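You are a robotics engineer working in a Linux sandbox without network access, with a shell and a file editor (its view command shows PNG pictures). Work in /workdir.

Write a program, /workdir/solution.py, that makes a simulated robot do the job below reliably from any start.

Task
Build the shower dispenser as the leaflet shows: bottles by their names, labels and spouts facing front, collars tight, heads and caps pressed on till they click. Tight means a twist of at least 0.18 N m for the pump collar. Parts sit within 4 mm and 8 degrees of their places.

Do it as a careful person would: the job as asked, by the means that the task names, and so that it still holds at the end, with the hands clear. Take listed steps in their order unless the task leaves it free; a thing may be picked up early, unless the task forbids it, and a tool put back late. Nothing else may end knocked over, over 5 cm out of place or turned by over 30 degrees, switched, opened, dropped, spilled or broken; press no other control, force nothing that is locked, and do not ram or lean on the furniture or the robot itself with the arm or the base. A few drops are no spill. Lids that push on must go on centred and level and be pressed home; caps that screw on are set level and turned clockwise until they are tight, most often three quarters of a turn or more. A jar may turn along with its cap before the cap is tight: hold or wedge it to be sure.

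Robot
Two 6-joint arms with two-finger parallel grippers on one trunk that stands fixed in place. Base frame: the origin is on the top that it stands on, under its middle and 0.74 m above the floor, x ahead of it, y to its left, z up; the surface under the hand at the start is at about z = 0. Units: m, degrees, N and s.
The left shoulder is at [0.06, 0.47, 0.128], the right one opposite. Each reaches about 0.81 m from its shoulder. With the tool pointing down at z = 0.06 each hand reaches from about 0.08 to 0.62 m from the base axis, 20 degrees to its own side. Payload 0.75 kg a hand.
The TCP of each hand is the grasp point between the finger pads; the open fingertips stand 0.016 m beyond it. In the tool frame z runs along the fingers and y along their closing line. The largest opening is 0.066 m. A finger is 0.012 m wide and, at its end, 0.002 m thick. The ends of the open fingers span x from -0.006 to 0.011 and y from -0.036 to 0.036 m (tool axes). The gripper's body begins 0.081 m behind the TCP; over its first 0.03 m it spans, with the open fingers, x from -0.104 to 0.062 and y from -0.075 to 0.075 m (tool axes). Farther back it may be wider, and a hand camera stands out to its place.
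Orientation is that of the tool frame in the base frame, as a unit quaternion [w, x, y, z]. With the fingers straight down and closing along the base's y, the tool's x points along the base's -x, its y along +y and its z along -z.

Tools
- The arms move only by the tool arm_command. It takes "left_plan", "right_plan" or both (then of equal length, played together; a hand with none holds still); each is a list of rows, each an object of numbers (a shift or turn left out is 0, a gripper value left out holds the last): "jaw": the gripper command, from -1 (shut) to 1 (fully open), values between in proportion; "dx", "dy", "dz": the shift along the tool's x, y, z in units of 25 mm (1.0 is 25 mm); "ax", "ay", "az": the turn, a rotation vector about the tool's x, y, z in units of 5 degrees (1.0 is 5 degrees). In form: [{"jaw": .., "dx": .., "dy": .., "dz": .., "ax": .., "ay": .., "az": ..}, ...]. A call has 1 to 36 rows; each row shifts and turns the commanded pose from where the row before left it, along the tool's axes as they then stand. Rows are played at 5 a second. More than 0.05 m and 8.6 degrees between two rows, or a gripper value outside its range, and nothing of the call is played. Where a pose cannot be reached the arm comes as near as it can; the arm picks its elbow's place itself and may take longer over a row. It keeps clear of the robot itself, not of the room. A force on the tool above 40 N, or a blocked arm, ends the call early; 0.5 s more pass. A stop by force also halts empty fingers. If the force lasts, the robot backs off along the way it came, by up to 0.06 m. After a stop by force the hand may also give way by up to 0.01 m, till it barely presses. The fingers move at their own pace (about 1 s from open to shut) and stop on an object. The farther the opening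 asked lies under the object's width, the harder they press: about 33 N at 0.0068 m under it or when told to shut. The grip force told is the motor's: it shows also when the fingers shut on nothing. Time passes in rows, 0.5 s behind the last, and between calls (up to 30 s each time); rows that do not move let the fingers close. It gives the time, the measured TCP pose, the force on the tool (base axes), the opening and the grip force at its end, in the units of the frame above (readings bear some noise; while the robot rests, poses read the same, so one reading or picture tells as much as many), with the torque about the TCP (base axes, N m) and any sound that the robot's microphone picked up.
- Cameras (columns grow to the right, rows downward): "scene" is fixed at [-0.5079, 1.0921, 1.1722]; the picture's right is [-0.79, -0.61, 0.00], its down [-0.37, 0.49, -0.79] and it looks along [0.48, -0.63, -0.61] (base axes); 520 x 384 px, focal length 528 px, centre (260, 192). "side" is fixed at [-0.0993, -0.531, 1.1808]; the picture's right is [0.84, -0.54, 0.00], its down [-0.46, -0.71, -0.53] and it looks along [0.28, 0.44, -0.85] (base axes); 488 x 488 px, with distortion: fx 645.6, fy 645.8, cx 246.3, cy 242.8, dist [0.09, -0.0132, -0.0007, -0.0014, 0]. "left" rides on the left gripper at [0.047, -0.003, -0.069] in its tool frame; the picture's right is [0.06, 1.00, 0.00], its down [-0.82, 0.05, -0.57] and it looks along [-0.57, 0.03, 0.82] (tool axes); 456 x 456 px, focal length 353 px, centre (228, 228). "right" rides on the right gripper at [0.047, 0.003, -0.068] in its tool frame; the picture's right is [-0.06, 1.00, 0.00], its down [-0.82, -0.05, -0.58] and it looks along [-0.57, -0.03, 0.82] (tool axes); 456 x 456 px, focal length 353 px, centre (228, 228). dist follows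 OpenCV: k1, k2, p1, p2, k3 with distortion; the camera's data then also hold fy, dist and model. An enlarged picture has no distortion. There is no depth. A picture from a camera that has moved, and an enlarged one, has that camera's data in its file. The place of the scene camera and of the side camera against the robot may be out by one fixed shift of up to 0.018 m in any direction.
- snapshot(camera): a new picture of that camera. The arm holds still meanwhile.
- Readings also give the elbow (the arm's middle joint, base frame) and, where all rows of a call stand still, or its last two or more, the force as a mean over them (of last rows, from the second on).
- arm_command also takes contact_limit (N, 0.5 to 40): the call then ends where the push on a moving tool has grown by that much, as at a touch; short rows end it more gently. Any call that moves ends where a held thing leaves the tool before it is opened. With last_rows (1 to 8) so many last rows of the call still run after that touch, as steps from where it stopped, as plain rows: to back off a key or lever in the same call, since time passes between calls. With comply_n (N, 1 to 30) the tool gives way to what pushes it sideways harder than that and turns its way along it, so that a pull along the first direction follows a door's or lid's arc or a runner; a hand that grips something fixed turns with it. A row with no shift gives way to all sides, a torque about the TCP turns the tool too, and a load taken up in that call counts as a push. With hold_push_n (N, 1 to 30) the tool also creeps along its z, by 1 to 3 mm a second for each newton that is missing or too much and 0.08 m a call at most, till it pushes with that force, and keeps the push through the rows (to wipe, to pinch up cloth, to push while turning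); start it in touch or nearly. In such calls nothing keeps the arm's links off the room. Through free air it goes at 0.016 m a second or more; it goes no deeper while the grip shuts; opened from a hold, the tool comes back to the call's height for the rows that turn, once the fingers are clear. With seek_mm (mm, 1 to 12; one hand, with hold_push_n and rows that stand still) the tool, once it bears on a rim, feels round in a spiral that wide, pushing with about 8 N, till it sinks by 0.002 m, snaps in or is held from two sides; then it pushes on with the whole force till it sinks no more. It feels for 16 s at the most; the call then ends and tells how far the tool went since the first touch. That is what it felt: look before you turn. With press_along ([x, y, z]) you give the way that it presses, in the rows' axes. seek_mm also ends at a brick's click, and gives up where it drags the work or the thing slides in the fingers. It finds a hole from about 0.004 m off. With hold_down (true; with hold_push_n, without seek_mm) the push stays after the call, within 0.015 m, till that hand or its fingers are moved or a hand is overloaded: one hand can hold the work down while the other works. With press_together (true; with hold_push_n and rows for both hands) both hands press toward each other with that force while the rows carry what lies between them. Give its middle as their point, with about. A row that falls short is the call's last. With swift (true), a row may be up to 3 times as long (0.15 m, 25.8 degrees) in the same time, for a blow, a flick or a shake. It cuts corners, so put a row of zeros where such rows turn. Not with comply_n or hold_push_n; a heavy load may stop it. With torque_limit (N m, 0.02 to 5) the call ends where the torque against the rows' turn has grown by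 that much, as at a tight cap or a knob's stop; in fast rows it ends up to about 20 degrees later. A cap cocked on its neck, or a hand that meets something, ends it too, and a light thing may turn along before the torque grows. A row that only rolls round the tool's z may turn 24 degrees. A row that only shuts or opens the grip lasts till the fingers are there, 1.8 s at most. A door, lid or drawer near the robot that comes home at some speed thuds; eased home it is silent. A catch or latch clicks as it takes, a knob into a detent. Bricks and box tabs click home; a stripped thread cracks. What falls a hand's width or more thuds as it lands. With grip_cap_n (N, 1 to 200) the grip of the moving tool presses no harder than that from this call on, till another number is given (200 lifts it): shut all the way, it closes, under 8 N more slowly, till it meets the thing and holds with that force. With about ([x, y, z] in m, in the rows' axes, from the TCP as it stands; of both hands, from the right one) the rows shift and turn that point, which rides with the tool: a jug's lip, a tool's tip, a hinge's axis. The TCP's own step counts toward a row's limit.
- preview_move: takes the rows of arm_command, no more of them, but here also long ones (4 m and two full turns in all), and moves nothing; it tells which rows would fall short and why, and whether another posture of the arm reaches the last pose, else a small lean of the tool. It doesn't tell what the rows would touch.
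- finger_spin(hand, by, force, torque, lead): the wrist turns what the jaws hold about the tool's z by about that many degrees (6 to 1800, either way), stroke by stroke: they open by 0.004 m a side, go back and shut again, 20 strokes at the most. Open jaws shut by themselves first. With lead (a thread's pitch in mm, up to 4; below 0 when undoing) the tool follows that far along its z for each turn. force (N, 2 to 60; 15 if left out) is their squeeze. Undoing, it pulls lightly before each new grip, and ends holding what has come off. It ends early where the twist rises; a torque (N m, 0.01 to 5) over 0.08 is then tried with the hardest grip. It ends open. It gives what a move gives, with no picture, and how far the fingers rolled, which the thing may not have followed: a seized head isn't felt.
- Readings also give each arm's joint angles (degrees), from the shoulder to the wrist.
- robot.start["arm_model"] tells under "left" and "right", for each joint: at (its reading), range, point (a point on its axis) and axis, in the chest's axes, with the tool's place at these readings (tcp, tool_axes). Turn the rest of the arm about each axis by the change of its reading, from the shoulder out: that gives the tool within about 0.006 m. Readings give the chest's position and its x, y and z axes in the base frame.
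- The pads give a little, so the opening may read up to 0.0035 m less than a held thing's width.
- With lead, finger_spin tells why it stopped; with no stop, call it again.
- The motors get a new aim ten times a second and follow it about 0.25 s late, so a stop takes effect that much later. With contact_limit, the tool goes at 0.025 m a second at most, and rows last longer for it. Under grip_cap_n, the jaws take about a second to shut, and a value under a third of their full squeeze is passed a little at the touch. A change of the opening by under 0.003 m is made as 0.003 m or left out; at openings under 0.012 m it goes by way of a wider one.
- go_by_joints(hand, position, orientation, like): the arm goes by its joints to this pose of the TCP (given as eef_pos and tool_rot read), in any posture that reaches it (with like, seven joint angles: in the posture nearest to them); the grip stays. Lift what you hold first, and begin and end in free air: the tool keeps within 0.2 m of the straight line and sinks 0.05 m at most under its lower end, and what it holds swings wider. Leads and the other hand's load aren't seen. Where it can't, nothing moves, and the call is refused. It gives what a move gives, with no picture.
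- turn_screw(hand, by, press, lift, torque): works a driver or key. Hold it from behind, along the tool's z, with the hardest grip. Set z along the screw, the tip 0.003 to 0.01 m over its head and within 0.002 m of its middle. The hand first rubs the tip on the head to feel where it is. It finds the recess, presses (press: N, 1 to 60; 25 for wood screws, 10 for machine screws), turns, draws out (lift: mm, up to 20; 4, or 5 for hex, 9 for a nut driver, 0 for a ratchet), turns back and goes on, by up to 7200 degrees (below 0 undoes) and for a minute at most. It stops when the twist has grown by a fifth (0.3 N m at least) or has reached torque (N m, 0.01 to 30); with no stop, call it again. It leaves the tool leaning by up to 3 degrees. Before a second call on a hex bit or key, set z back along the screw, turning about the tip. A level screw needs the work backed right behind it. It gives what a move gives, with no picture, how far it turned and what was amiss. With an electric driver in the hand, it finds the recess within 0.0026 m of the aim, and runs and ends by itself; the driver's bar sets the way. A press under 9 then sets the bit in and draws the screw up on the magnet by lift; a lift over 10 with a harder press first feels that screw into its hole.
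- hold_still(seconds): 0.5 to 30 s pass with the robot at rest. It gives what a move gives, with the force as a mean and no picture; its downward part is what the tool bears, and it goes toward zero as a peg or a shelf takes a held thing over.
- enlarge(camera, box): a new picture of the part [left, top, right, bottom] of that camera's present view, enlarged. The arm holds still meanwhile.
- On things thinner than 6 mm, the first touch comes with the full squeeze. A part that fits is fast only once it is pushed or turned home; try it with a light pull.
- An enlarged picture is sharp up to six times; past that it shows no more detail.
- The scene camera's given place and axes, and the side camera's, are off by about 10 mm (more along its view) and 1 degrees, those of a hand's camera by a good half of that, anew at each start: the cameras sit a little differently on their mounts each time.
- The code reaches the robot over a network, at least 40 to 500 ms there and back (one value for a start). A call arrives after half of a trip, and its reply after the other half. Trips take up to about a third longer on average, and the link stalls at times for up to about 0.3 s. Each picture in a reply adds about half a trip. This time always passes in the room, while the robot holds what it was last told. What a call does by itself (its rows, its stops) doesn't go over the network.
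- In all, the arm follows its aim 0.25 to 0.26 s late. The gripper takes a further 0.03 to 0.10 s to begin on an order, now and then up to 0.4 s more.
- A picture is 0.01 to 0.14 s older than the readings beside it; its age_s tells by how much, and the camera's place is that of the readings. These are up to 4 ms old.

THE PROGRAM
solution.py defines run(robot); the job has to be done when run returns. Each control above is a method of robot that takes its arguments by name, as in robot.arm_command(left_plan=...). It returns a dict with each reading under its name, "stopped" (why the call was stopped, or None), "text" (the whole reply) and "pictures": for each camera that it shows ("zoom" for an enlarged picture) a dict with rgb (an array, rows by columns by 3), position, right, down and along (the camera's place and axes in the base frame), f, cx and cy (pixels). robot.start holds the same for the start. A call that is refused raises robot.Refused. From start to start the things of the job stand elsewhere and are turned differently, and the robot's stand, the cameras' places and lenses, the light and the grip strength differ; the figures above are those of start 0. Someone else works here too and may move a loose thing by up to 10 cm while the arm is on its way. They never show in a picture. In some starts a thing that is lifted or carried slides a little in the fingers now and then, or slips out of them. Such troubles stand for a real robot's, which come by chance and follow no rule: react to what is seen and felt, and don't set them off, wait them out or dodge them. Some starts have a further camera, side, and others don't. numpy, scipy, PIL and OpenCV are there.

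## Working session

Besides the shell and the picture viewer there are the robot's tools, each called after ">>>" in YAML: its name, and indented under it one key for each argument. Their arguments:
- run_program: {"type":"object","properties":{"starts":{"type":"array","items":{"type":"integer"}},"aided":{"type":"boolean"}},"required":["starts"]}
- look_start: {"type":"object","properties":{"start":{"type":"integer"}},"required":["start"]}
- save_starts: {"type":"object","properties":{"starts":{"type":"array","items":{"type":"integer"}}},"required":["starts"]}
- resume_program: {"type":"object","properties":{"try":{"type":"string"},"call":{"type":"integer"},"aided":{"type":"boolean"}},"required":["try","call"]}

Start 0 reads:
time: 0.0
left_eef_pos: [0.3411, 0.0975, 0.2277]
left_tool_rot: [-0.004, 0.001, 1.0, 0.006]
left_ft_force: [0.2, 0.2, -0.5]
left_ft_torque: [0.03, 0.02, 0.01]
left_gripper_width: 0.066
left_gripper_force: 0.0
left_joint angles: [53.0, 23.2, 0.0, 57.6, 0.0, 99.9, 52.9]
left_elbow: [0.1641, 0.3318, 0.3799]
right_eef_pos: [0.3145, -0.1617, 0.2296]
right_tool_rot: [-0.005, -0.001, 1.0, -0.004]
right_ft_force: [-0.3, -0.1, -0.6]
right_ft_torque: [0.05, -0.02, 0.0]
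right_gripper_width: 0.066
right_gripper_force: 0.2
right_joint angles: [50.4, 8.4, 0.0, 79.1, 0.2, 93.2, 50.3]
right_elbow: [0.1251, -0.391, 0.416]
chest position: [-0.0001, -0.0001, 0.128]
chest axes: [[1.0, -0.0004, 0.0], [0.0004, 1.0, 0.0], [0.0, 0.0, 1.0]]
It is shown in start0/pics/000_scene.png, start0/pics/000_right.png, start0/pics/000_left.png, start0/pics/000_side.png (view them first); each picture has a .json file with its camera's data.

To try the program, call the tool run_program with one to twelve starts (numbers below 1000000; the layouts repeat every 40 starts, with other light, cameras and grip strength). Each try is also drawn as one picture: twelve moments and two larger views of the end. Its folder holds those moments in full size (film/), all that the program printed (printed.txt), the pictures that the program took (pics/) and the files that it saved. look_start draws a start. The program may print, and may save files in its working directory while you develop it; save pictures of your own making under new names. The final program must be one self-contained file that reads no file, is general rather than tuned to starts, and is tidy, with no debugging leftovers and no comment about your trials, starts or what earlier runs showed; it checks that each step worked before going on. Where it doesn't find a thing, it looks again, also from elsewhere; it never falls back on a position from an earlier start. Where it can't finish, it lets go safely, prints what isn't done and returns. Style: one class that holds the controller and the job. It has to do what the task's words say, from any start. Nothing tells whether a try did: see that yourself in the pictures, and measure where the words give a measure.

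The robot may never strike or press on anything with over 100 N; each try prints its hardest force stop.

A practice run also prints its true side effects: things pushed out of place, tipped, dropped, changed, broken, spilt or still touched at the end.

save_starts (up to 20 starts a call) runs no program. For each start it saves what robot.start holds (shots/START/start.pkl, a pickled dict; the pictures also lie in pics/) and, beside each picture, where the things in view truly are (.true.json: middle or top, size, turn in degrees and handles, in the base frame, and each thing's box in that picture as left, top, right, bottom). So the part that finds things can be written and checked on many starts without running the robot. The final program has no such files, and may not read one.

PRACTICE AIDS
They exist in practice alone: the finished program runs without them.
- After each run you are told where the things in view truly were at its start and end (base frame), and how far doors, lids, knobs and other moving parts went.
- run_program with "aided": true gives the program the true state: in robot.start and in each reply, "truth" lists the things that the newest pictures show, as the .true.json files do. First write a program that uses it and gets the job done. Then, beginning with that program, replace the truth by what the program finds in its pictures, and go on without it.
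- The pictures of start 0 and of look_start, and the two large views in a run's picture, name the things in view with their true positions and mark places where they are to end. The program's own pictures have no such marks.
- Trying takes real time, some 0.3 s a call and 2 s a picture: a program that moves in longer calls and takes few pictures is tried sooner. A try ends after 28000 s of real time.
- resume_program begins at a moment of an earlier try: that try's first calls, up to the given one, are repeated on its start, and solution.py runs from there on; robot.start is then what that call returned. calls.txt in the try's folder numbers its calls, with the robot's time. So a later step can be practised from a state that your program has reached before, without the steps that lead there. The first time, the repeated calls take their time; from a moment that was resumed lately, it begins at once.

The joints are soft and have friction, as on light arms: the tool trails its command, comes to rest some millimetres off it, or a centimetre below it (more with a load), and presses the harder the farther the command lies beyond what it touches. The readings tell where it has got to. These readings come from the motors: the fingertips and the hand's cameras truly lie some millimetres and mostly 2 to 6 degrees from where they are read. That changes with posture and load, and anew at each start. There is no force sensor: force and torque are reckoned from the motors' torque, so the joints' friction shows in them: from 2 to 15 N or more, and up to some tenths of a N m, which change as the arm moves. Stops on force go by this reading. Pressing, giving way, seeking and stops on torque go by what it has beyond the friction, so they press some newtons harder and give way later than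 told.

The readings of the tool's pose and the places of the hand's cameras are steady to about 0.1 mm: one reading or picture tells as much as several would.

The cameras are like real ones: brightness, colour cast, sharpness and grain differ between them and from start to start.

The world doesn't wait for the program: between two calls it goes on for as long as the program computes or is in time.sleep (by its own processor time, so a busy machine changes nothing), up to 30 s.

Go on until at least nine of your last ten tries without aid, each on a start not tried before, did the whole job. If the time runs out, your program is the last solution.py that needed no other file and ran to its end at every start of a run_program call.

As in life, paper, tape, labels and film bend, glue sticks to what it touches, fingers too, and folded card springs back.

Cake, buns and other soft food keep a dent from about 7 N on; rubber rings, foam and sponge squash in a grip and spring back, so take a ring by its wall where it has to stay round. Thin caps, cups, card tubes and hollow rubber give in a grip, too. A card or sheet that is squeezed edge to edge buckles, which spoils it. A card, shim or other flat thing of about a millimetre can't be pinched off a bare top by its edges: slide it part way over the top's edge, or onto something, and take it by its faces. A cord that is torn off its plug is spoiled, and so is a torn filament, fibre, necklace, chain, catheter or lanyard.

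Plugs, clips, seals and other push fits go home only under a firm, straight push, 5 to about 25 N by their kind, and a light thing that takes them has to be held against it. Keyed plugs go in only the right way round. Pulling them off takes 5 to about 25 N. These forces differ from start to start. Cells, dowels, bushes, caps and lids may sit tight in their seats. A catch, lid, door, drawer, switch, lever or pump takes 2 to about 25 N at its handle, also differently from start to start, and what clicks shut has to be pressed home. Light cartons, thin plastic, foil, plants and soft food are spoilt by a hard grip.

```bash
cd /workdir; ls -laR . | head -50; cat start0/pics/*.json; nproc; free -g; python3 --version
```

```text
.:
total 16
drwxr-xr-x  4 agent agent 4096 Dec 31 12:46 .
drwxr-xr-x 22 root  root  4096 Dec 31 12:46 ..
drwxr-xr-x  2 agent agent 4096 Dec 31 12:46 pics
drwxr-xr-x  3 agent agent 4096 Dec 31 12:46 start0

./pics:
total 8
drwxr-xr-x 2 agent agent 4096 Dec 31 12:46 .
drwxr-xr-x 4 agent agent 4096 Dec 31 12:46 ..

./start0:
total 12
drwxr-xr-x 3 agent agent 4096 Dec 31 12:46 .
drwxr-xr-x 4 agent agent 4096 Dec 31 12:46 ..
drwxr-xr-x 2 agent agent 4096 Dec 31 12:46 pics

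./start0/pics:
total 1300
drwxr-xr-x 2 agent agent   4096 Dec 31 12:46 .
drwxr-xr-x 3 agent agent   4096 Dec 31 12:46 ..
-rw-r--r-- 1 agent agent    195 Jan  1  1970 000_left.json
-rw-r--r-- 1 agent agent 253674 Jan  1  1970 000_left.png
-rw-r--r-- 1 agent agent    198 Jan  1  1970 000_right.json
-rw-r--r-- 1 agent agent 321163 Jan  1  1970 000_right.png
-rw-r--r-- 1 agent agent    200 Jan  1  1970 000_scene.json
-rw-r--r-- 1 agent agent 309660 Jan  1  1970 000_scene.png
-rw-r--r-- 1 agent agent    275 Jan  1  1970 000_side.json
-rw-r--r-- 1 agent agent 415426 Jan  1  1970 000_side.png
{"position": [0.2943, 0.094, 0.2968], "right": [-0.0579, 0.9982, 0.0108], "down": [0.8211, 0.0414, 0.5694], "along": [0.568, 0.0419, -0.822], "f": 353.2, "cx": 228.0, "cy": 228.0, "age_s": 0.026}{"position": [0.268, -0.158, 0.2981], "right": [0.0589, 0.9982, -0.0101], "down": [0.8221, -0.0428, 0.5677], "along": [0.5663, -0.0417, -0.8232], "f": 353.2, "cx": 228.0, "cy": 228.0, "age_s": 0.04}{"position": [-0.5079, 1.0921, 1.1722], "right": [-0.7925, -0.6099, 0.0], "down": [-0.3733, 0.4852, -0.7907], "along": [0.4822, -0.6266, -0.6122], "f": 527.5, "cx": 260.0, "cy": 192.0, "age_s": 0.033}{"position": [-0.0993, -0.531, 1.1808], "right": [0.8419, -0.5397, 0.0], "down": [-0.4583, -0.7149, -0.528], "along": [0.285, 0.4445, -0.8492], "f": 645.6, "cx": 246.3, "cy": 242.8, "fy": 645.8, "dist": [0.09, -0.0132, -0.0007, -0.0014, 0], "model": "radial", "age_s": 0.033}2
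               total        used        free      shared  buff/cache   available
Mem:               3           0           3           0           0           3
Swap:              0           0           0
Python 3.13.15
```

View /workdir/start0/pics/000_scene.png

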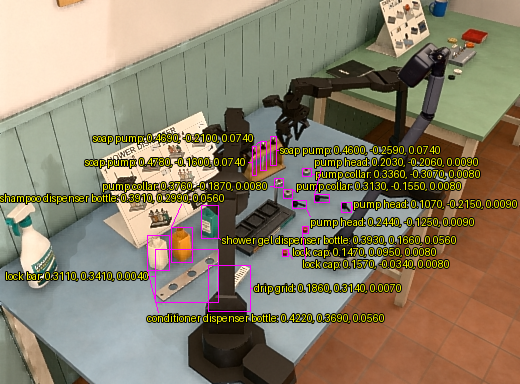

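View /workdir/start0/pics/000_side.png

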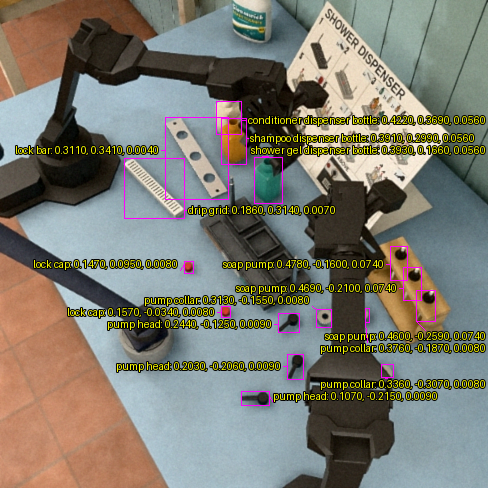

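View /workdir/start0/pics/000_left.png

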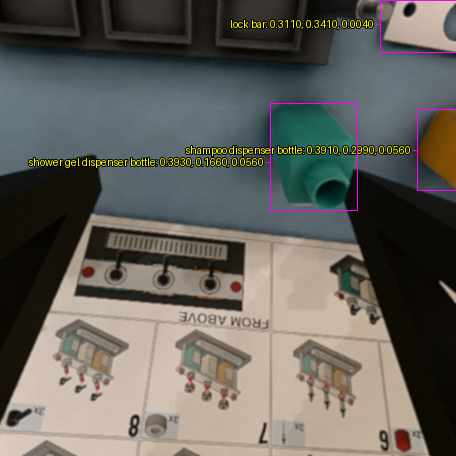

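View /workdir/start0/pics/000_right.png

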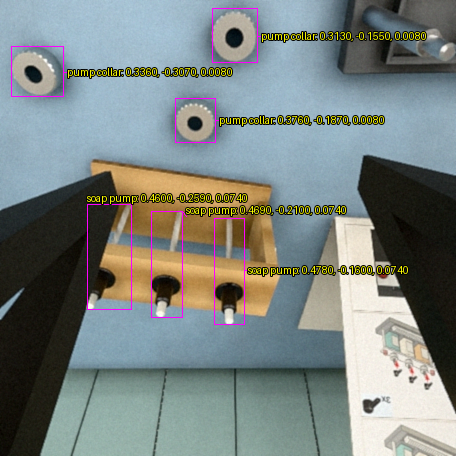

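>>> save_starts:
  starts: [0,1,2,3,4,5,6,7,8,9,10,11,12,13,14,15,16,17,18,19]

```text
shots/0: start.pkl, pics/000_scene.true.json, pics/000_right.true.json, pics/000_left.true.json, pics/000_side.true.json
shots/1: start.pkl, pics/000_scene.true.json, pics/000_right.true.json, pics/000_left.true.json, pics/000_side.true.json
shots/2: start.pkl, pics/000_scene.true.json, pics/000_right.true.json, pics/000_left.true.json, pics/000_side.true.json
shots/3: start.pkl, pics/000_scene.true.json, pics/000_right.true.json, pics/000_left.true.json, pics/000_side.true.json
shots/4: start.pkl, pics/000_scene.true.json, pics/000_right.true.json, pics/000_left.true.json, pics/000_side.true.json
shots/5: start.pkl, pics/000_scene.true.json, pics/000_right.true.json, pics/000_left.true.json, pics/000_side.true.json
shots/6: start.pkl, pics/000_scene.true.json, pics/000_right.true.json, pics/000_left.true.json, pics/000_side.true.json
shots/7: start.pkl, pics/000_scene.true.json, pics/000_right.true.json, pics/000_left.true.json, pics/000_side.true.json
shots/8: start.pkl, pics/000_scene.true.json, pics/000_right.true.json, pics/000_left.true.json, pics/000_side.true.json
shots/9: start.pkl, pics/000_scene.true.json, pics/000_right.true.json, pics/000_left.true.json, pics/000_side.true.json
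shots/10: start.pkl, pics/000_scene.true.json, pics/000_right.true.json, pics/000_left.true.json, pics/000_side.true.json
shots/11: start.pkl, pics/000_scene.true.json, pics/000_right.true.json, pics/000_left.true.json, pics/000_side.true.json
shots/12: start.pkl, pics/000_scene.true.json, pics/000_right.true.json, pics/000_left.true.json, pics/000_side.true.json
shots/13: start.pkl, pics/000_scene.true.json, pics/000_right.true.json, pics/000_left.true.json, pics/000_side.true.json
shots/14: start.pkl, pics/000_scene.true.json, pics/000_right.true.json, pics/000_left.true.json, pics/000_side.true.json
shots/15: start.pkl, pics/000_scene.true.json, pics/000_right.true.json, pics/000_left.true.json, pics/000_side.true.json
shots/16: start.pkl, pics/000_scene.true.json, pics/000_right.true.json, pics/000_left.true.json, pics/000_side.true.json
shots/17: start.pkl, pics/000_scene.true.json, pics/000_right.true.json, pics/000_left.true.json, pics/000_side.true.json
shots/18: start.pkl, pics/000_scene.true.json, pics/000_right.true.json, pics/000_left.true.json, pics/000_side.true.json
shots/19: start.pkl, pics/000_scene.true.json, pics/000_right.true.json, pics/000_left.true.json, pics/000_side.true.json
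```

>>> look_start:
  start: 1

```text
time: 0.0
left_eef_pos: [0.3971, 0.4703, 0.3045]
left_tool_rot: [-0.006, 0.001, 1.0, 0.0]
left_ft_force: [-0.4, 0.1, 0.7]
left_ft_torque: [0.02, 0.0, 0.03]
left_gripper_width: 0.066
left_gripper_force: 0.1
left_joint angles: [-0.1, -2.0, 0.0, 77.7, 0.0, 105.0, -0.2]
left_elbow: [0.109, 0.4701, 0.43]
right_eef_pos: [0.3056, -0.3497, 0.3098]
right_tool_rot: [-0.004, 0.001, 1.0, -0.003]
right_ft_force: [-0.1, 0.1, 0.7]
right_ft_torque: [0.04, -0.03, 0.02]
right_gripper_width: 0.066
right_gripper_force: 0.1
right_joint angles: [26.1, -13.9, 0.0, 89.2, -0.1, 105.3, 26.2]
right_elbow: [0.0468, -0.4759, 0.434]
chest position: [0.0001, -0.0, 0.1281]
chest axes: [[1.0, -0.0004, 0.0], [0.0004, 1.0, 0.0], [0.0, 0.0, 1.0]]
pictures: runs/002_start1/pics/000_scene.png, runs/002_start1/pics/000_right.png, runs/002_start1/pics/000_left.png, runs/002_start1/pics/000_side.png
```

```bash
cd /workdir; ls shots/0 shots/0/pics; cat shots/0/pics/000_scene.true.json; echo; cat shots/0/pics/000_left.true.json; echo; python3 -c "
import pickle
d=pickle.load(open('shots/0/start.pkl','rb'))
for k,v in d.items():
    if k=='pictures':
        for c,p in v.items(): print(c,{a:(b if a!='rgb' else b.shape) for a,b in p.items()})
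    else: print(k,':',v)
"; pip list 2>/dev/null
```

```text
shots/0:
pics
start.pkl

shots/0/pics:
000_left.json
000_left.png
000_left.true.json
000_right.json
000_right.png
000_right.true.json
000_scene.json
000_scene.png
000_scene.true.json
000_side.json
000_side.png
000_side.true.json
{"time_s": 0.0, "things": [{"name": "lock bar", "centre": [0.311, 0.341, 0.004], "size": [0.248, 0.04, 0.008], "yaw": -95.0, "tilt": 0, "foot_top_z": [0.0, 0.008], "box": [155, 249, 218, 302]}, {"name": "drip grid", "centre": [0.186, 0.314, 0.007], "size": [0.19, 0.026, 0.014], "yaw": -82.0, "tilt": 0, "foot_top_z": [0.0, 0.014], "box": [208, 265, 250, 311]}, {"name": "shampoo dispenser bottle", "centre": [0.391, 0.299, 0.056], "size": [0.046, 0.046, 0.112], "yaw": 84.0, "tilt": 0, "foot_top_z": [0.0, 0.112], "box": [171, 227, 192, 262]}, {"name": "soap pump", "centre": [0.478, -0.16, 0.074], "size": [0.023, 0.023, 0.126], "yaw": -100.0, "tilt": 0, "foot_top_z": [0.011, 0.137], "box": [252, 146, 256, 175]}, {"name": "conditioner dispenser bottle", "centre": [0.422, 0.369, 0.056], "size": [0.046, 0.046, 0.112], "yaw": 12.0, "tilt": 0, "foot_top_z": [0.0, 0.112], "box": [147, 235, 169, 270]}, {"name": "soap pump", "centre": [0.469, -0.21, 0.074], "size": [0.023, 0.023, 0.126], "yaw": -100.0, "tilt": 0, "foot_top_z": [0.011, 0.137], "box": [260, 141, 266, 170]}, {"name": "shower gel dispenser bottle", "centre": [0.393, 0.166, 0.056], "size": [0.046, 0.046, 0.112], "yaw": -171.0, "tilt": 0, "foot_top_z": [0.0, 0.112], "box": [201, 205, 218, 238]}, {"name": "soap pump", "centre": [0.46, -0.259, 0.074], "size": [0.023, 0.023, 0.126], "yaw": -100.0, "tilt": 0, "foot_top_z": [0.011, 0.137], "box": [270, 136, 276, 165]}, {"name": "pump collar", "centre": [0.313, -0.155, 0.008], "size": [0.032,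 0.032, 0.016], "yaw": -59.0, "tilt": 0, "foot_top_z": [0.0, 0.016], "box": [283, 189, 292, 198]}, {"name": "pump head", "centre": [0.244, -0.125, 0.009], "size": [0.021, 0.05, 0.018], "yaw": -80.0, "tilt": 0, "foot_top_z": [0.0, 0.018], "box": [292, 200, 306, 208]}, {"name": "pump collar", "centre": [0.376, -0.187, 0.008], "size": [0.032, 0.032, 0.016], "yaw": -70.0, "tilt": 0, "foot_top_z": [0.0, 0.016], "box": [274, 178, 283, 187]}, {"name": "pump head", "centre": [0.107, -0.215, 0.009], "size": [0.021, 0.05, 0.018], "yaw": -121.0, "tilt": 0, "foot_top_z": [0.0, 0.018], "box": [341, 202, 351, 212]}, {"name": "pump collar", "centre": [0.336, -0.307, 0.008], "size": [0.032, 0.032, 0.016], "yaw": -54.0, "tilt": 0, "foot_top_z": [0.0, 0.016], "box": [302, 168, 311, 176]}, {"name": "pump head", "centre": [0.203, -0.206, 0.009], "size": [0.021, 0.05, 0.018], "yaw": -59.0, "tilt": 0, "foot_top_z": [0.0, 0.018], "box": [314, 194, 329, 202]}, {"name": "lock cap", "centre": [0.147, 0.095, 0.008], "size": [0.018, 0.018, 0.016], "yaw": -50.0, "tilt": 0, "foot_top_z": [0.0, 0.016], "box": [282, 249, 288, 256]}, {"name": "lock cap", "centre": [0.157, -0.034, 0.008], "size": [0.018, 0.018, 0.016], "yaw": -61.0, "tilt": 0, "foot_top_z": [0.0, 0.016], "box": [302, 226, 308, 233]}]}
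{"time_s": 0.0, "things": [{"name": "lock bar", "centre": [0.311, 0.341, 0.004], "size": [0.248, 0.04, 0.008], "yaw": -95.0, "tilt": 0, "foot_top_z": [0.0, 0.008], "box": [380, 0, 456, 52]}, {"name": "drip grid", "centre": [0.186, 0.314, 0.007], "size": [0.19, 0.026, 0.014], "yaw": -82.0, "tilt": 0, "foot_top_z": [0.0, 0.014]}, {"name": "shampoo dispenser bottle", "centre": [0.391, 0.299, 0.056], "size": [0.046, 0.046, 0.112], "yaw": 84.0, "tilt": 0, "foot_top_z": [0.0, 0.112], "box": [417, 109, 456, 190]}, {"name": "soap pump", "centre": [0.478, -0.16, 0.074], "size": [0.023, 0.023, 0.126], "yaw": -100.0, "tilt": 0, "foot_top_z": [0.011, 0.137]}, {"name": "conditioner dispenser bottle", "centre": [0.422, 0.369, 0.056], "size": [0.046, 0.046, 0.112], "yaw": 12.0, "tilt": 0, "foot_top_z": [0.0, 0.112]}, {"name": "soap pump", "centre": [0.469, -0.21, 0.074], "size": [0.023, 0.023, 0.126], "yaw": -100.0, "tilt": 0, "foot_top_z": [0.011, 0.137]}, {"name": "shower gel dispenser bottle", "centre": [0.393, 0.166, 0.056], "size": [0.046, 0.046, 0.112], "yaw": -171.0, "tilt": 0, "foot_top_z": [0.0, 0.112], "box": [270, 103, 357, 210]}, {"name": "soap pump", "centre": [0.46, -0.259, 0.074], "size": [0.023, 0.023, 0.126], "yaw": -100.0, "tilt": 0, "foot_top_z": [0.011, 0.137]}, {"name": "pump collar", "centre": [0.313, -0.155, 0.008], "size": [0.032, 0.032, 0.016], "yaw": -59.0, "tilt": 0, "foot_top_z": [0.0, 0.016]}, {"name": "pump head", "centre": [0.244, -0.125, 0.009], "size": [0.021, 0.05, 0.018], "yaw": -80.0, "tilt": 0, "foot_top_z": [0.0, 0.018]}, {"name": "pump collar", "centre": [0.376, -0.187, 0.008], "size": [0.032, 0.032, 0.016], "yaw": -70.0, "tilt": 0, "foot_top_z": [0.0, 0.016]}, {"name": "pump head", "centre": [0.107, -0.215, 0.009], "size": [0.021, 0.05, 0.018], "yaw":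 -121.0, "tilt": 0, "foot_top_z": [0.0, 0.018]}, {"name": "pump collar", "centre": [0.336, -0.307, 0.008], "size": [0.032, 0.032, 0.016], "yaw": -54.0, "tilt": 0, "foot_top_z": [0.0, 0.016]}, {"name": "pump head", "centre": [0.203, -0.206, 0.009], "size": [0.021, 0.05, 0.018], "yaw": -59.0, "tilt": 0, "foot_top_z": [0.0, 0.018]}, {"name": "lock cap", "centre": [0.147, 0.095, 0.008], "size": [0.018, 0.018, 0.016], "yaw": -50.0, "tilt": 0, "foot_top_z": [0.0, 0.016]}, {"name": "lock cap", "centre": [0.157, -0.034, 0.008], "size": [0.018, 0.018, 0.016], "yaw": -61.0, "tilt": 0, "foot_top_z": [0.0, 0.016]}]}
stopped : None
text : time: 0.0
left_eef_pos: [0.3411, 0.0975, 0.2277]
left_tool_rot: [-0.004, 0.001, 1.0, 0.006]
left_ft_force: [0.2, 0.2, -0.5]
left_ft_torque: [0.03, 0.02, 0.01]
left_gripper_width: 0.066
left_gripper_force: 0.0
left_joint angles: [53.0, 23.2, 0.0, 57.6, 0.0, 99.9, 52.9]
left_elbow: [0.1641, 0.3318, 0.3799]
right_eef_pos: [0.3145, -0.1617, 0.2296]
right_tool_rot: [-0.005, -0.001, 1.0, -0.004]
right_ft_force: [-0.3, -0.1, -0.6]
right_ft_torque: [0.05, -0.02, 0.0]
right_gripper_width: 0.066
right_gripper_force: 0.2
right_joint angles: [50.4, 8.4, 0.0, 79.1, 0.2, 93.2, 50.3]
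right_elbow: [0.1251, -0.391, 0.416]
chest position: [-0.0001, -0.0001, 0.128]
chest axes: [[1.0, -0.0004, 0.0], [0.0004, 1.0, 0.0], [0.0, 0.0, 1.0]]
time : 0.0
left_eef_pos : [0.3411, 0.0975, 0.2277]
left_tool_rot : [-0.004, 0.001, 1.0, 0.006]
left_ft_force : [0.2, 0.2, -0.5]
left_ft_torque : [0.03, 0.02, 0.01]
left_gripper_width : 0.066
left_gripper_force : 0.0
left_joint angles : [53.0, 23.2, 0.0, 57.6, 0.0, 99.9, 52.9]
left_elbow : [0.1641, 0.3318, 0.3799]
right_eef_pos : [0.3145, -0.1617, 0.2296]
right_tool_rot : [-0.005, -0.001, 1.0, -0.004]
right_ft_force : [-0.3, -0.1, -0.6]
right_ft_torque : [0.05, -0.02, 0.0]
right_gripper_width : 0.066
right_gripper_force : 0.2
right_joint angles : [50.4, 8.4, 0.0, 79.1, 0.2, 93.2, 50.3]
right_elbow : [0.1251, -0.391, 0.416]
chest position : [-0.0001, -0.0001, 0.128]
chest axes : [[1.0, -0.0004, 0.0], [0.0004, 1.0, 0.0], [0.0, 0.0, 1.0]]
scene {'position': array([-0.5079,  1.0921,  1.1722]), 'right': array([-0.7925, -0.6099,  0.    ]), 'down': array([-0.3733,  0.4852, -0.7907]), 'along': array([ 0.4822, -0.6266, -0.6122]), 'f': 527.5, 'cx': 260.0, 'cy': 192.0, 'age_s': 0.033, 'rgb': (384, 520, 3)}
right {'position': array([ 0.268 , -0.158 ,  0.2981]), 'right': array([ 0.0589,  0.9982, -0.0101]), 'down': array([ 0.8221, -0.0428,  0.5677]), 'along': array([ 0.5663, -0.0417, -0.8232]), 'f': 353.2, 'cx': 228.0, 'cy': 228.0, 'age_s': 0.04, 'rgb': (456, 456, 3)}
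left {'position': array([0.2943, 0.094 , 0.2968]), 'right': array([-0.0579,  0.9982,  0.0108]), 'down': array([0.8211, 0.0414, 0.5694]), 'along': array([ 0.568 ,  0.0419, -0.822 ]), 'f': 353.2, 'cx': 228.0, 'cy': 228.0, 'age_s': 0.026, 'rgb': (456, 456, 3)}
side {'position': array([-0.0993, -0.531 ,  1.1808]), 'right': array([ 0.8419, -0.5397,  0.    ]), 'down': array([-0.4583, -0.7149, -0.528 ]), 'along': array([ 0.285 ,  0.4445, -0.8492]), 'f': 645.6, 'cx': 246.3, 'cy': 242.8, 'fy': 645.8, 'dist': array([ 0.09  , -0.0132, -0.0007, -0.0014,  0.    ]), 'model': 'radial', 'age_s': 0.033, 'rgb': (488, 488, 3)}
arm_model : {'left': {'at': [52.99, 23.24, 0.0, 57.64, 0.0, 99.93, 52.88], 'range': [[-175.0, 175.0], [-104.0, 70.0], [0.0, 0.0], [2.0, 178.0], [-175.0, 175.0], [-105.0, 126.0], [-175.0, 175.0]], 'point': [[0.06, 0.47, -0.048], [0.06, 0.47, 0.0], [0.06, 0.47, 0.0], [0.1642, 0.3318, 0.2522], [0.2831, 0.1741, 0.2839], [0.3425, 0.0952, 0.2997], [0.3416, 0.0964, 0.195]], 'axis': [[0.0, 0.0, -1.0], [0.7986, 0.6019, 0.0], [0.0, 0.0, 0.0], [0.7986, 0.6019, 0.0], [-0.5943, 0.7885, -0.1584], [0.7986, 0.6019, 0.0], [0.0086, -0.0114, 0.9999]], 'slides': [False, False, False, False, False, False, False], 'tcp': [0.3408, 0.0975, 0.1], 'tool_axes': [[-1.0, 0.0011, 0.0079], [0.0012, 0.9999, 0.0114], [-0.0078, 0.0114, -0.9999]]}, 'right': {'at': [50.39, 8.4, 0.0, 79.11, 0.15, 93.25, 50.27], 'range': [[-175.0, 175.0], [-104.0, 70.0], [0.0, 0.0], [2.0, 178.0], [-175.0, 175.0], [-105.0, 126.0], [-175.0, 175.0]], 'point': [[0.06, -0.47, -0.048], [0.06, -0.47, 0.0], [0.06, -0.47, 0.0], [0.1255, -0.3908, 0.2881], [0.2529, -0.2369, 0.2968], [0.3166, -0.1599, 0.3011], [0.3155, -0.1608, 0.1964]], 'axis': [[0.0, 0.0, 1.0], [-0.7704, 0.6376, 0.0], [0.0, 0.0, 0.0], [-0.7704, 0.6376, 0.0], [0.637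, 0.7697, 0.0433], [-0.7705, 0.6375, 0.0026], [-0.0106, -0.0086, -0.9999]], 'slides': [False, False, False, False, False, False, False], 'tcp': [0.3146, -0.1616, 0.1014], 'tool_axes': [[-1.0, -0.0014, 0.0098], [-0.0015, 1.0, -0.0086], [-0.0098, -0.0086, -0.9999]]}}
```

>>> save_starts:
  starts: [20,21,22,23,24,25,26,27,28,29,30,31,32,33,34,35,36,37,38,39]

```text
shots/20: start.pkl, pics/000_scene.true.json, pics/000_right.true.json, pics/000_left.true.json, pics/000_side.true.json
shots/21: start.pkl, pics/000_scene.true.json, pics/000_right.true.json, pics/000_left.true.json, pics/000_side.true.json
shots/22: start.pkl, pics/000_scene.true.json, pics/000_right.true.json, pics/000_left.true.json, pics/000_side.true.json
shots/23: start.pkl, pics/000_scene.true.json, pics/000_right.true.json, pics/000_left.true.json, pics/000_side.true.json
shots/24: start.pkl, pics/000_scene.true.json, pics/000_right.true.json, pics/000_left.true.json, pics/000_side.true.json
shots/25: start.pkl, pics/000_scene.true.json, pics/000_right.true.json, pics/000_left.true.json, pics/000_side.true.json
shots/26: start.pkl, pics/000_scene.true.json, pics/000_right.true.json, pics/000_left.true.json, pics/000_side.true.json
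shots/27: start.pkl, pics/000_scene.true.json, pics/000_right.true.json, pics/000_left.true.json, pics/000_side.true.json
shots/28: start.pkl, pics/000_scene.true.json, pics/000_right.true.json, pics/000_left.true.json, pics/000_side.true.json
shots/29: start.pkl, pics/000_scene.true.json, pics/000_right.true.json, pics/000_left.true.json, pics/000_side.true.json
shots/30: start.pkl, pics/000_scene.true.json, pics/000_right.true.json, pics/000_left.true.json, pics/000_side.true.json
shots/31: start.pkl, pics/000_scene.true.json, pics/000_right.true.json, pics/000_left.true.json, pics/000_side.true.json
shots/32: start.pkl, pics/000_scene.true.json, pics/000_right.true.json, pics/000_left.true.json, pics/000_side.true.json
shots/33: start.pkl, pics/000_scene.true.json, pics/000_right.true.json, pics/000_left.true.json, pics/000_side.true.json
shots/34: start.pkl, pics/000_scene.true.json, pics/000_right.true.json, pics/000_left.true.json, pics/000_side.true.json
shots/35: start.pkl, pics/000_scene.true.json, pics/000_right.true.json, pics/000_left.true.json, pics/000_side.true.json
shots/36: start.pkl, pics/000_scene.true.json, pics/000_right.true.json, pics/000_left.true.json, pics/000_side.true.json
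shots/37: start.pkl, pics/000_scene.true.json, pics/000_right.true.json, pics/000_left.true.json, pics/000_side.true.json
shots/38: start.pkl, pics/000_scene.true.json, pics/000_right.true.json, pics/000_left.true.json, pics/000_side.true.json
shots/39: start.pkl, pics/000_scene.true.json, pics/000_right.true.json, pics/000_left.true.json, pics/000_side.true.json
```

```bash
cd /workdir; mkdir -p dev view; python3 -c "
import numpy,scipy,cv2,PIL;print(numpy.__version__,scipy.__version__,cv2.__version__,PIL.__version__)
import importlib.metadata as m
print([d.name for d in m.distributions()])
"; which gcc g++ cc clang; lscpu | head -40
cat > dev/mont.py <<'E'
import pickle,numpy as np,cv2,sys
def load(s): return pickle.load(open(f'/workdir/shots/{s}/start.pkl','rb'))
if __name__=='__main__':
  for g in range(0,40,9):
    ims=[]
    for s in range(g,g+9):
        if s<40:
            d=load(s); im=d['pictures']['scene']['rgb'].copy(); print(s,list(d['pictures']),[p['rgb'].shape[:2] for p in d['pictures'].values()],d['pictures']['scene']['position'],d['pictures']['scene']['f'],d['pictures']['left']['f'],d['pictures']['right']['f'],d['left_eef_pos'],d['right_eef_pos'],d['chest position'])
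            im=cv2.resize(im,(624,460)); cv2.putText(im,str(s),(5,25),0,1,(255,0,0),2)
        else: im=np.zeros((460,624,3),np.uint8)
        ims.append(im)
    M=np.vstack([np.hstack(ims[i:i+3]) for i in (0,3,6)])
    cv2.imwrite(f'view/scene_{g}.png',M[...,::-1])
E
python3 dev/mont.py
```

```text
2.3.5 1.16.1 4.12.0 12.3.0
['opencv-python-headless', 'PyOpenGL', 'scipy', 'pillow', 'fsspec', 'numpy', 'absl-py', 'glfw', 'mujoco', 'etils', 'typing_extensions', 'importlib_resources', 'zipp']
0 ['scene', 'right', 'left', 'side'] [(384, 520), (456, 456), (456, 456), (488, 488)] [-0.5079  1.0921  1.1722] 527.5 353.2 353.2 [0.3411, 0.0975, 0.2277] [0.3145, -0.1617, 0.2296] [-0.0001, -0.0001, 0.128]
1 ['scene', 'right', 'left', 'side'] [(384, 520), (456, 456), (456, 456), (488, 488)] [-0.2835  0.5145  0.8859] 428.5 353.2 353.2 [0.3971, 0.4703, 0.3045] [0.3056, -0.3497, 0.3098] [0.0001, -0.0, 0.1281]
2 ['scene', 'right', 'left', 'side'] [(384, 520), (456, 456), (456, 456), (488, 488)] [-0.2184  0.5135  0.8183] 449.9 353.2 353.2 [0.3227, 0.1475, 0.2839] [0.3258, -0.1386, 0.229] [-0.0001, 0.0001, 0.1279]
3 ['scene', 'right', 'left', 'side'] [(384, 520), (456, 456), (456, 456), (488, 488)] [-0.0695  0.6847  1.1463] 527.5 353.2 353.2 [0.3517, 0.0479, 0.228] [0.3289, -0.2595, 0.2782] [-0.0002, -0.0, 0.1277]
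4 ['scene', 'right', 'left', 'side'] [(384, 520), (456, 456), (456, 456), (488, 488)] [0.5554 1.0399 0.8695] 527.5 353.2 353.2 [0.2949, 0.197, 0.295] [0.2811, -0.0712, 0.2696] [-0.0001, -0.0001, 0.128]
5 ['scene', 'right', 'left', 'side'] [(384, 520), (456, 456), (456, 456), (488, 488)] [-0.3307  0.9314  0.9354] 527.5 353.2 353.2 [0.3585, 0.2156, 0.2298] [0.3437, -0.0845, 0.2284] [0.0002, 0.0001, 0.1279]
6 ['scene', 'right', 'left', 'side'] [(384, 520), (456, 456), (456, 456), (488, 488)] [-0.3226  0.6658  0.6852] 427.4 353.2 353.2 [0.397, 0.4696, 0.3002] [0.2749, -0.224, 0.3045] [-0.0, -0.0001, 0.128]
7 ['scene', 'right', 'left', 'side'] [(384, 520), (456, 456), (456, 456), (488, 488)] [-0.1401  0.5402  0.8223] 446.9 353.2 353.2 [0.2904, 0.0103, 0.2275] [0.3819, -0.3776, 0.2308] [-0.0, 0.0001, 0.1281]
8 ['scene', 'right', 'left', 'side'] [(384, 520), (456, 456), (456, 456), (488, 488)] [-0.3542  0.9488  0.8812] 527.5 353.2 353.2 [0.3348, 0.1161, 0.2281] [0.3302, -0.1277, 0.2288] [0.0, -0.0, 0.1281]
9 ['scene', 'right', 'left', 'side'] [(384, 520), (456, 456), (456, 456), (488, 488)] [-0.1826 -0.6389  0.6746] 527.5 353.2 353.2 [0.3381, 0.1082, 0.2585] [0.3771, -0.2646, 0.2533] [0.0, -0.0001, 0.1281]
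10 ['scene', 'right', 'left', 'side'] [(384, 520), (456, 456), (456, 456), (488, 488)] [-0.2196  1.0708  1.4093] 527.5 353.2 353.2 [0.3453, 0.0793, 0.2276] [0.3355, -0.2495, 0.2306] [-0.0, -0.0001, 0.1278]
11 ['scene', 'right', 'left', 'side'] [(384, 520), (456, 456), (456, 456), (488, 488)] [-0.3907  0.9012  0.9242] 527.5 353.2 353.2 [0.3968, 0.4694, 0.2863] [0.2899, -0.302, 0.291] [-0.0002, -0.0001, 0.128]
12 ['scene', 'right', 'left', 'side'] [(384, 520), (456, 456), (456, 456), (488, 488)] [-0.3376  0.6169  0.6379] 472.2 353.2 353.2 [0.3528, 0.0359, 0.2278] [0.3122, -0.2786, 0.3278] [-0.0001, -0.0, 0.128]
13 ['scene', 'right', 'left', 'side'] [(384, 520), (456, 456), (456, 456), (488, 488)] [ 0.6395 -0.5625  0.6846] 431.5 353.2 353.2 [0.3512, 0.0478, 0.2274] [0.3245, -0.2644, 0.2826] [0.0, 0.0, 0.128]
14 ['scene', 'right', 'left', 'side'] [(384, 520), (456, 456), (456, 456), (488, 488)] [-0.6539  0.7696  0.7881] 527.5 353.2 353.2 [0.3416, 0.0952, 0.2286] [0.3046, -0.1817, 0.287] [0.0, -0.0001, 0.1278]
15 ['scene', 'right', 'left', 'side'] [(384, 520), (456, 456), (456, 456), (488, 488)] [-0.5452  1.2033  1.0175] 527.5 353.2 353.2 [0.3257, 0.1399, 0.2291] [0.3119, -0.1667, 0.2297] [-0.0, 0.0001, 0.128]
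16 ['scene', 'right', 'left', 'side'] [(384, 520), (456, 456), (456, 456), (488, 488)] [0.1318 1.2164 0.8224] 527.5 353.2 353.2 [0.2726, 0.2267, 0.3224] [0.3508, -0.0519, 0.2279] [0.0, 0.0, 0.128]
17 ['scene', 'right', 'left', 'side'] [(384, 520), (456, 456), (456, 456), (488, 488)] [-0.567   1.226   1.0508] 527.5 353.2 353.2 [0.3414, 0.094, 0.2285] [0.3088, -0.1739, 0.288] [0.0001, 0.0002, 0.128]
18 ['scene', 'right', 'left', 'side'] [(384, 520), (456, 456), (456, 456), (488, 488)] [0.578  0.7241 0.7588] 383.7 353.2 353.2 [0.2875, 0.2078, 0.3188] [0.3446, -0.0806, 0.2276] [-0.0, 0.0002, 0.1282]
19 ['scene', 'right', 'left', 'side'] [(384, 520), (456, 456), (456, 456), (488, 488)] [ 0.5734 -0.4433  0.8216] 395.9 353.2 353.2 [0.3204, 0.1527, 0.2831] [0.2687, -0.1079, 0.2817] [-0.0001, -0.0001, 0.128]
20 ['scene', 'right', 'left', 'side'] [(384, 520), (456, 456), (456, 456), (488, 488)] [ 0.6274 -0.5411  0.7897] 382.7 353.2 353.2 [0.2897, 0.0182, 0.228] [0.2796, -0.2177, 0.2946] [0.0, 0.0001, 0.128]
21 ['scene', 'right', 'left', 'side'] [(384, 520), (456, 456), (456, 456), (488, 488)] [-0.106   0.6303  0.7274] 429.5 353.2 353.2 [0.2902, -0.0003, 0.2272] [0.3249, -0.2633, 0.2677] [-0.0001, -0.0, 0.128]
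22 ['scene', 'right', 'left', 'side'] [(384, 520), (456, 456), (456, 456), (488, 488)] [0.084  0.5605 0.8509] 399.8 353.2 353.2 [0.3388, 0.1045, 0.2288] [0.3398, -0.2441, 0.275] [-0.0001, -0.0001, 0.1281]
23 ['scene', 'right', 'left', 'side'] [(384, 520), (456, 456), (456, 456), (488, 488)] [0.0223 0.9563 0.6143] 431.6 353.2 353.2 [0.3104, 0.2814, 0.3338] [0.3474, -0.0708, 0.2281] [-0.0, -0.0001, 0.1281]
24 ['scene', 'right', 'left', 'side'] [(384, 520), (456, 456), (456, 456), (488, 488)] [ 0.5443 -0.3982  0.8036] 422.3 353.2 353.2 [0.3151, 0.1625, 0.2297] [0.3399, -0.0989, 0.2289] [-0.0002, -0.0001, 0.128]
25 ['scene', 'right', 'left', 'side'] [(384, 520), (456, 456), (456, 456), (488, 488)] [-0.3944 -0.5228  0.6384] 434.3 353.2 353.2 [0.2898, 0.0103, 0.2273] [0.408, -0.3286, 0.2295] [0.0001, 0.0001, 0.128]
26 ['scene', 'right', 'left', 'side'] [(384, 520), (456, 456), (456, 456), (488, 488)] [-0.2714  0.625   1.2206] 527.5 353.2 353.2 [0.2883, 0.0367, 0.2614] [0.3271, -0.2608, 0.2814] [-0.0001, -0.0, 0.1279]
27 ['scene', 'right', 'left', 'side'] [(384, 520), (456, 456), (456, 456), (488, 488)] [-0.0921  0.753   1.1914] 512.9 353.2 353.2 [0.3642, 0.2071, 0.23] [0.2779, -0.0824, 0.2639] [-0.0002, 0.0, 0.1281]
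28 ['scene', 'right', 'left', 'side'] [(384, 520), (456, 456), (456, 456), (488, 488)] [-0.2303  0.6625  1.2021] 527.5 353.2 353.2 [0.3184, 0.1547, 0.2562] [0.3346, -0.116, 0.2282] [0.0, 0.0, 0.1281]
29 ['scene', 'right', 'left', 'side'] [(384, 520), (456, 456), (456, 456), (488, 488)] [-0.2378 -0.941   0.9079] 527.5 353.2 353.2 [0.3369, 0.1088, 0.2287] [0.3556, -0.2207, 0.2298] [0.0001, -0.0, 0.128]
30 ['scene', 'right', 'left', 'side'] [(384, 520), (456, 456), (456, 456), (488, 488)] [-0.2642 -0.5229  0.6314] 425.3 353.2 353.2 [0.3662, 0.2025, 0.2287] [0.3431, -0.0879, 0.2287] [-0.0001, 0.0, 0.1279]
31 ['scene', 'right', 'left', 'side'] [(384, 520), (456, 456), (456, 456), (488, 488)] [-0.0465  0.5876  0.8937] 412.4 353.2 353.2 [0.3323, 0.1226, 0.2288] [0.3483, -0.2321, 0.2303] [0.0001, -0.0001, 0.1281]
32 ['scene', 'right', 'left', 'side'] [(384, 520), (456, 456), (456, 456), (488, 488)] [-0.545   0.8525  1.4574] 527.5 353.2 353.2 [0.3369, 0.1101, 0.229] [0.3425, -0.2409, 0.2296] [0.0, 0.0001, 0.128]
33 ['scene', 'right', 'left', 'side'] [(384, 520), (456, 456), (456, 456), (488, 488)] [-0.2781 -0.4801  0.6602] 476.7 353.2 353.2 [0.4203, 0.2998, 0.2291] [0.3316, -0.1249, 0.2292] [0.0002, -0.0, 0.1281]
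34 ['scene', 'right', 'left', 'side'] [(384, 520), (456, 456), (456, 456), (488, 488)] [-0.3177 -0.2191  0.8319] 450.6 353.2 353.2 [0.3262, 0.1396, 0.277] [0.3268, -0.1358, 0.229] [0.0001, 0.0001, 0.128]
35 ['scene', 'right', 'left', 'side'] [(384, 520), (456, 456), (456, 456), (488, 488)] [-0.2539 -0.4784  0.667 ] 473.5 353.2 353.2 [0.2832, 0.0632, 0.271] [0.3601, -0.2127, 0.23] [0.0001, -0.0, 0.1281]
36 ['scene', 'right', 'left', 'side'] [(384, 520), (456, 456), (456, 456), (488, 488)] [-0.2972 -0.4085  0.7152] 439.0 353.2 353.2 [0.314, 0.1639, 0.2301] [0.3269, -0.138, 0.2674] [-0.0001, -0.0001, 0.1279]
37 ['scene', 'right', 'left', 'side'] [(384, 520), (456, 456), (456, 456), (488, 488)] [0.0948 0.5836 0.836 ] 417.3 353.2 353.2 [0.3478, 0.0702, 0.2508] [0.2812, -0.2157, 0.3047] [0.0, -0.0001, 0.128]
38 ['scene', 'right', 'left', 'side'] [(384, 520), (456, 456), (456, 456), (488, 488)] [-0.2042  0.7034  1.1245] 527.5 353.2 353.2 [0.2894, 0.0233, 0.2278] [0.3693, -0.3269, 0.2666] [-0.0, 0.0, 0.1282]
39 ['scene', 'right', 'left', 'side'] [(384, 520), (456, 456), (456, 456), (488, 488)] [-0.4159  0.5609  0.663 ] 426.8 353.2 353.2 [0.3268, 0.1379, 0.2608] [0.3286, -0.132, 0.2288] [0.0001, -0.0, 0.1279]which: no gcc in (/usr/local/sbin:/usr/local/bin:/usr/sbin:/usr/bin:/sbin:/bin)
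which: no g++ in (/usr/local/sbin:/usr/local/bin:/usr/sbin:/usr/bin:/sbin:/bin)
which: no cc in (/usr/local/sbin:/usr/local/bin:/usr/sbin:/usr/bin:/sbin:/bin)
which: no clang in (/usr/local/sbin:/usr/local/bin:/usr/sbin:/usr/bin:/sbin:/bin)
bash: lscpu: command not found
```

View /workdir/view/scene_0.png

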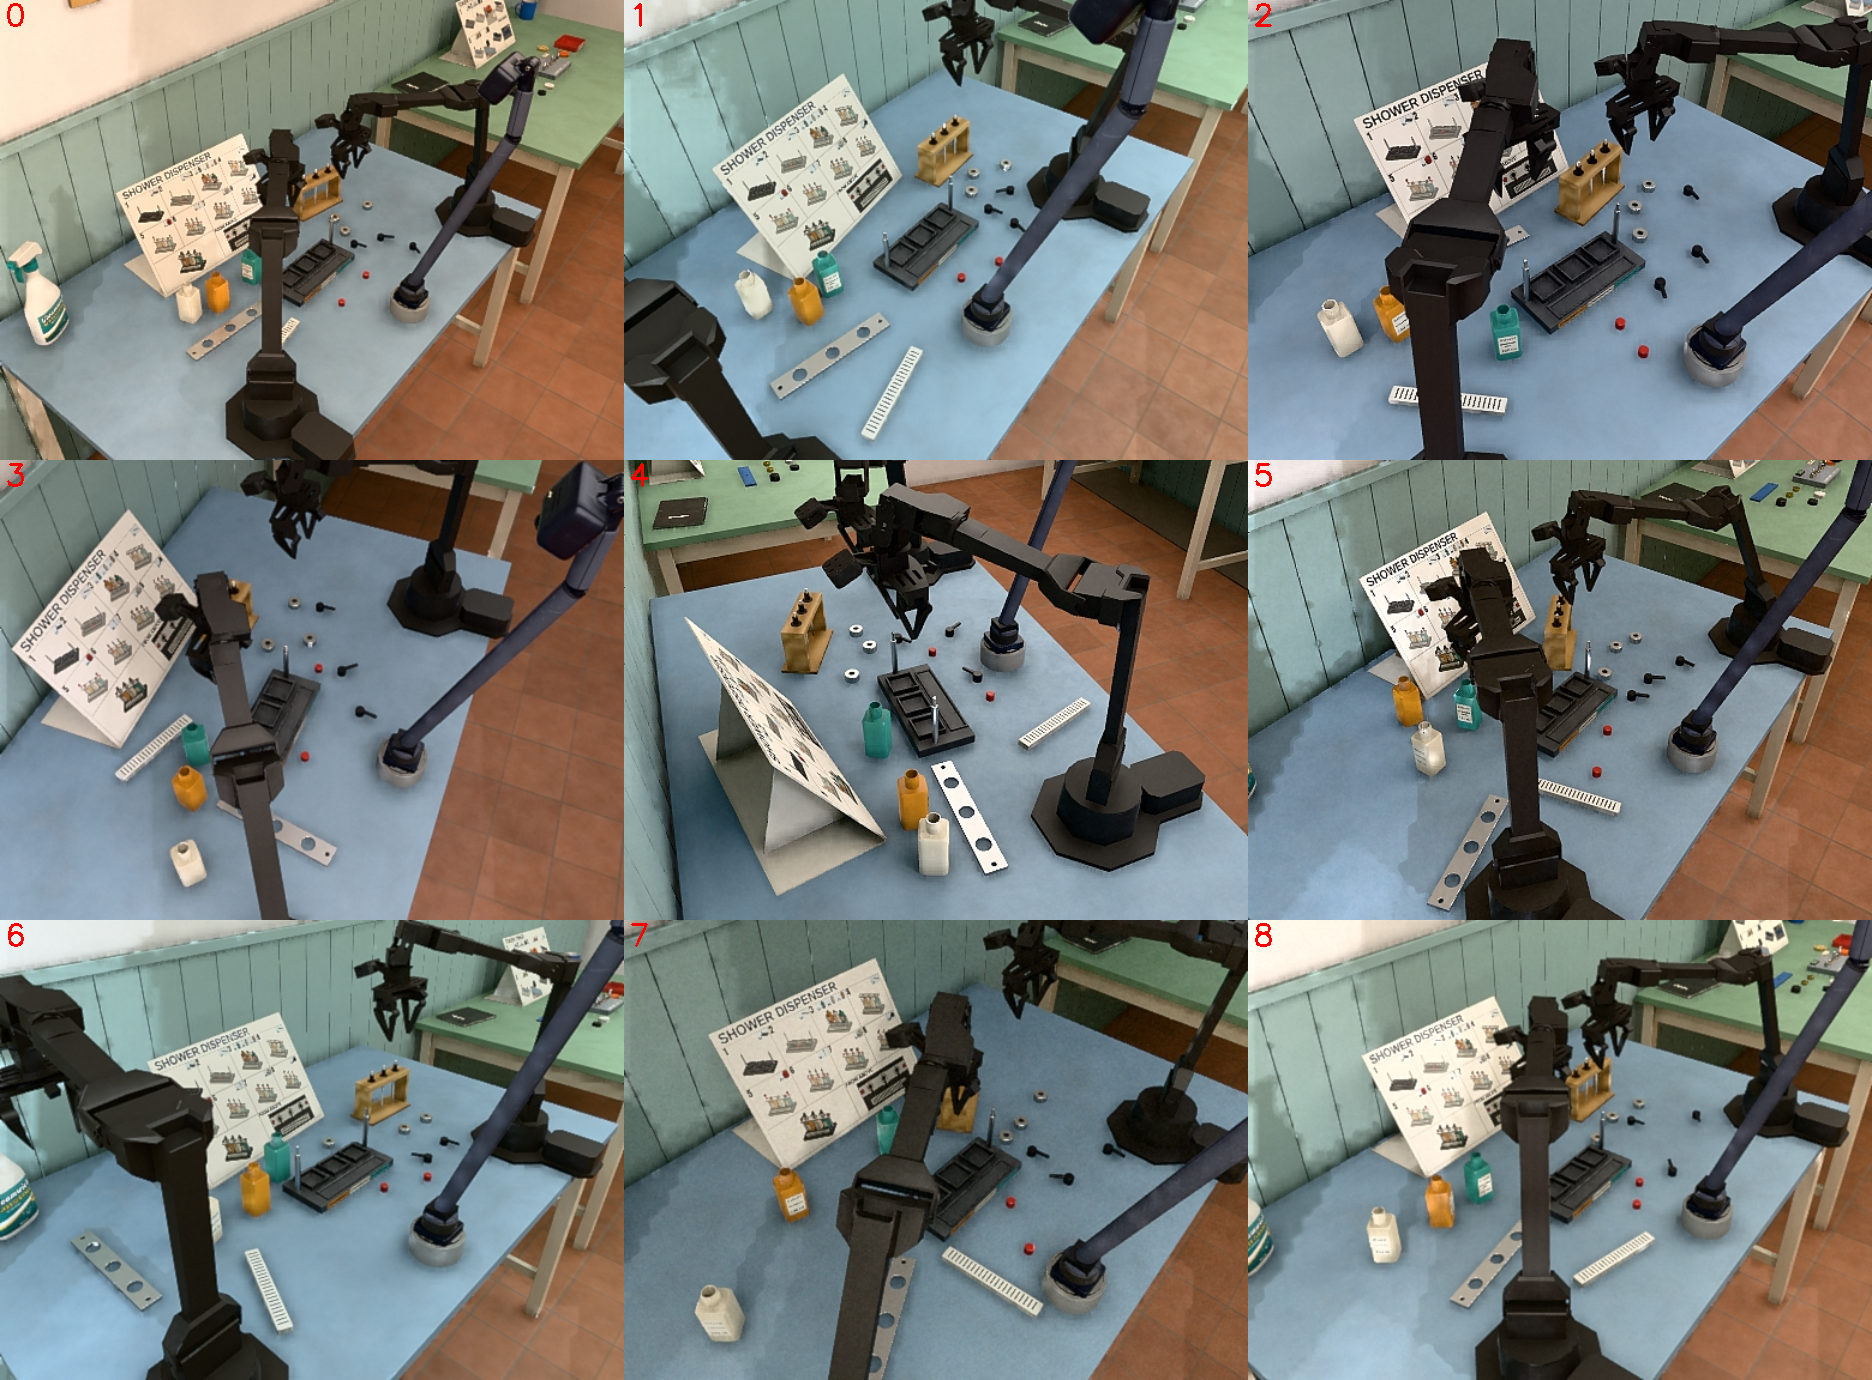

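```bash
ls /workdir /workdir/view /workdir/dev
```

```text
/workdir:
dev
pics
runs
shots
start0
view

/workdir/dev:
mont.py

/workdir/view:
scene_0.png
scene_18.png
scene_27.png
scene_36.png
scene_9.png
```

```bash
cd /workdir; cat > dev/truth.py <<'E'
import json,glob,numpy as np
def things(s):
    out={}
    for f in glob.glob(f'/workdir/shots/{s}/pics/*.true.json'):
        for t in json.load(open(f))['things']:
            out[(t['name'],tuple(t['centre']))]=t
    return list(out.values())
if __name__=='__main__':
    import collections
    D=collections.defaultdict(list)
    for s in range(40):
        T=things(s)
        if len(T)!=16: print(s,len(T))
        for t in T: D[t['name']].append(t['centre']+t['size']+[t['yaw'],t['tilt']])
    np.set_printoptions(precision=3,suppress=True,linewidth=200)
    for k,v in D.items():
        v=np.array(v); print(k,len(v),'\n  ',v.min(0),'\n  ',v.max(0))
        if 'bottle' in k or 'bar' in k or 'grid' in k or 'head' in k or k=='soap pump': print('   yaw',np.sort(v[:,6]).astype(int))
    import cv2
    im=np.full((1400,1900,3),255,np.uint8)
    def P(x,y): return (int(1150-y*1700),int(1250-x*1700))
    for g in np.arange(-0.6,0.71,0.1):
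        cv2.line(im,P(g,-.6),P(g,.7),(220,220,220)); cv2.line(im,P(-.1,g),P(.7,g),(220,220,220))
        cv2.putText(im,'%.1f'%g,P(-0.05,g),0,.5,(0,0,0)); cv2.putText(im,'%.1f'%g,P(g,.66),0,.5,(0,0,0))
    col={'lock bar':(128,128,128),'drip grid':(255,0,255),'shampoo dispenser bottle':(0,140,255),'conditioner dispenser bottle':(180,180,0),'shower gel dispenser bottle':(0,160,0),'soap pump':(0,80,120),'pump collar':(255,0,0),'pump head':(0,0,0),'lock cap':(0,0,255)}
    for k,v in D.items():
        for r in v:
            if k in('lock bar','drip grid'):
                a=np.radians(r[6]);d=np.array([np.cos(a),np.sin(a)])*r[3]/2
                cv2.line(im,P(r[0]-d[0],r[1]-d[1]),P(r[0]+d[0],r[1]+d[1]),col[k],1)
            cv2.circle(im,P(r[0],r[1]),6,col.get(k,(0,255,255)),-1)
    cv2.imwrite('view/lay.png',cv2.resize(im,None,fx=.7,fy=.7,interpolation=cv2.INTER_AREA))
E
python3 dev/truth.py
cat > solution.py <<'E'
import numpy as np
def run(robot):
    robot.enlarge(camera='scene', box=[70,55,235,215])
    for b in ([75,105,145,175],[115,80,185,150],[155,55,225,125],[100,145,170,215],[140,120,210,190],[170,100,240,170]):
        robot.enlarge(camera='scene', box=b)
    robot.enlarge(camera='scene', box=[200,145,305,250])
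    robot.enlarge(camera='scene', box=[85,195,195,285])
    robot.enlarge(camera='scene', box=[235,85,345,195])
E
```

```text
Traceback (most recent call last):
  File "/workdir/dev/truth.py", line 14, in <module>
    for t in T: D[t['name']].append(t['centre']+t['size']+[t['yaw'],t['tilt']])
                                                ~^^^^^^^^
KeyError: 'size'
```

View /workdir/view/lay.png

```text
The path /workdir/view/lay.png does not exist. Please provide a valid path.
```

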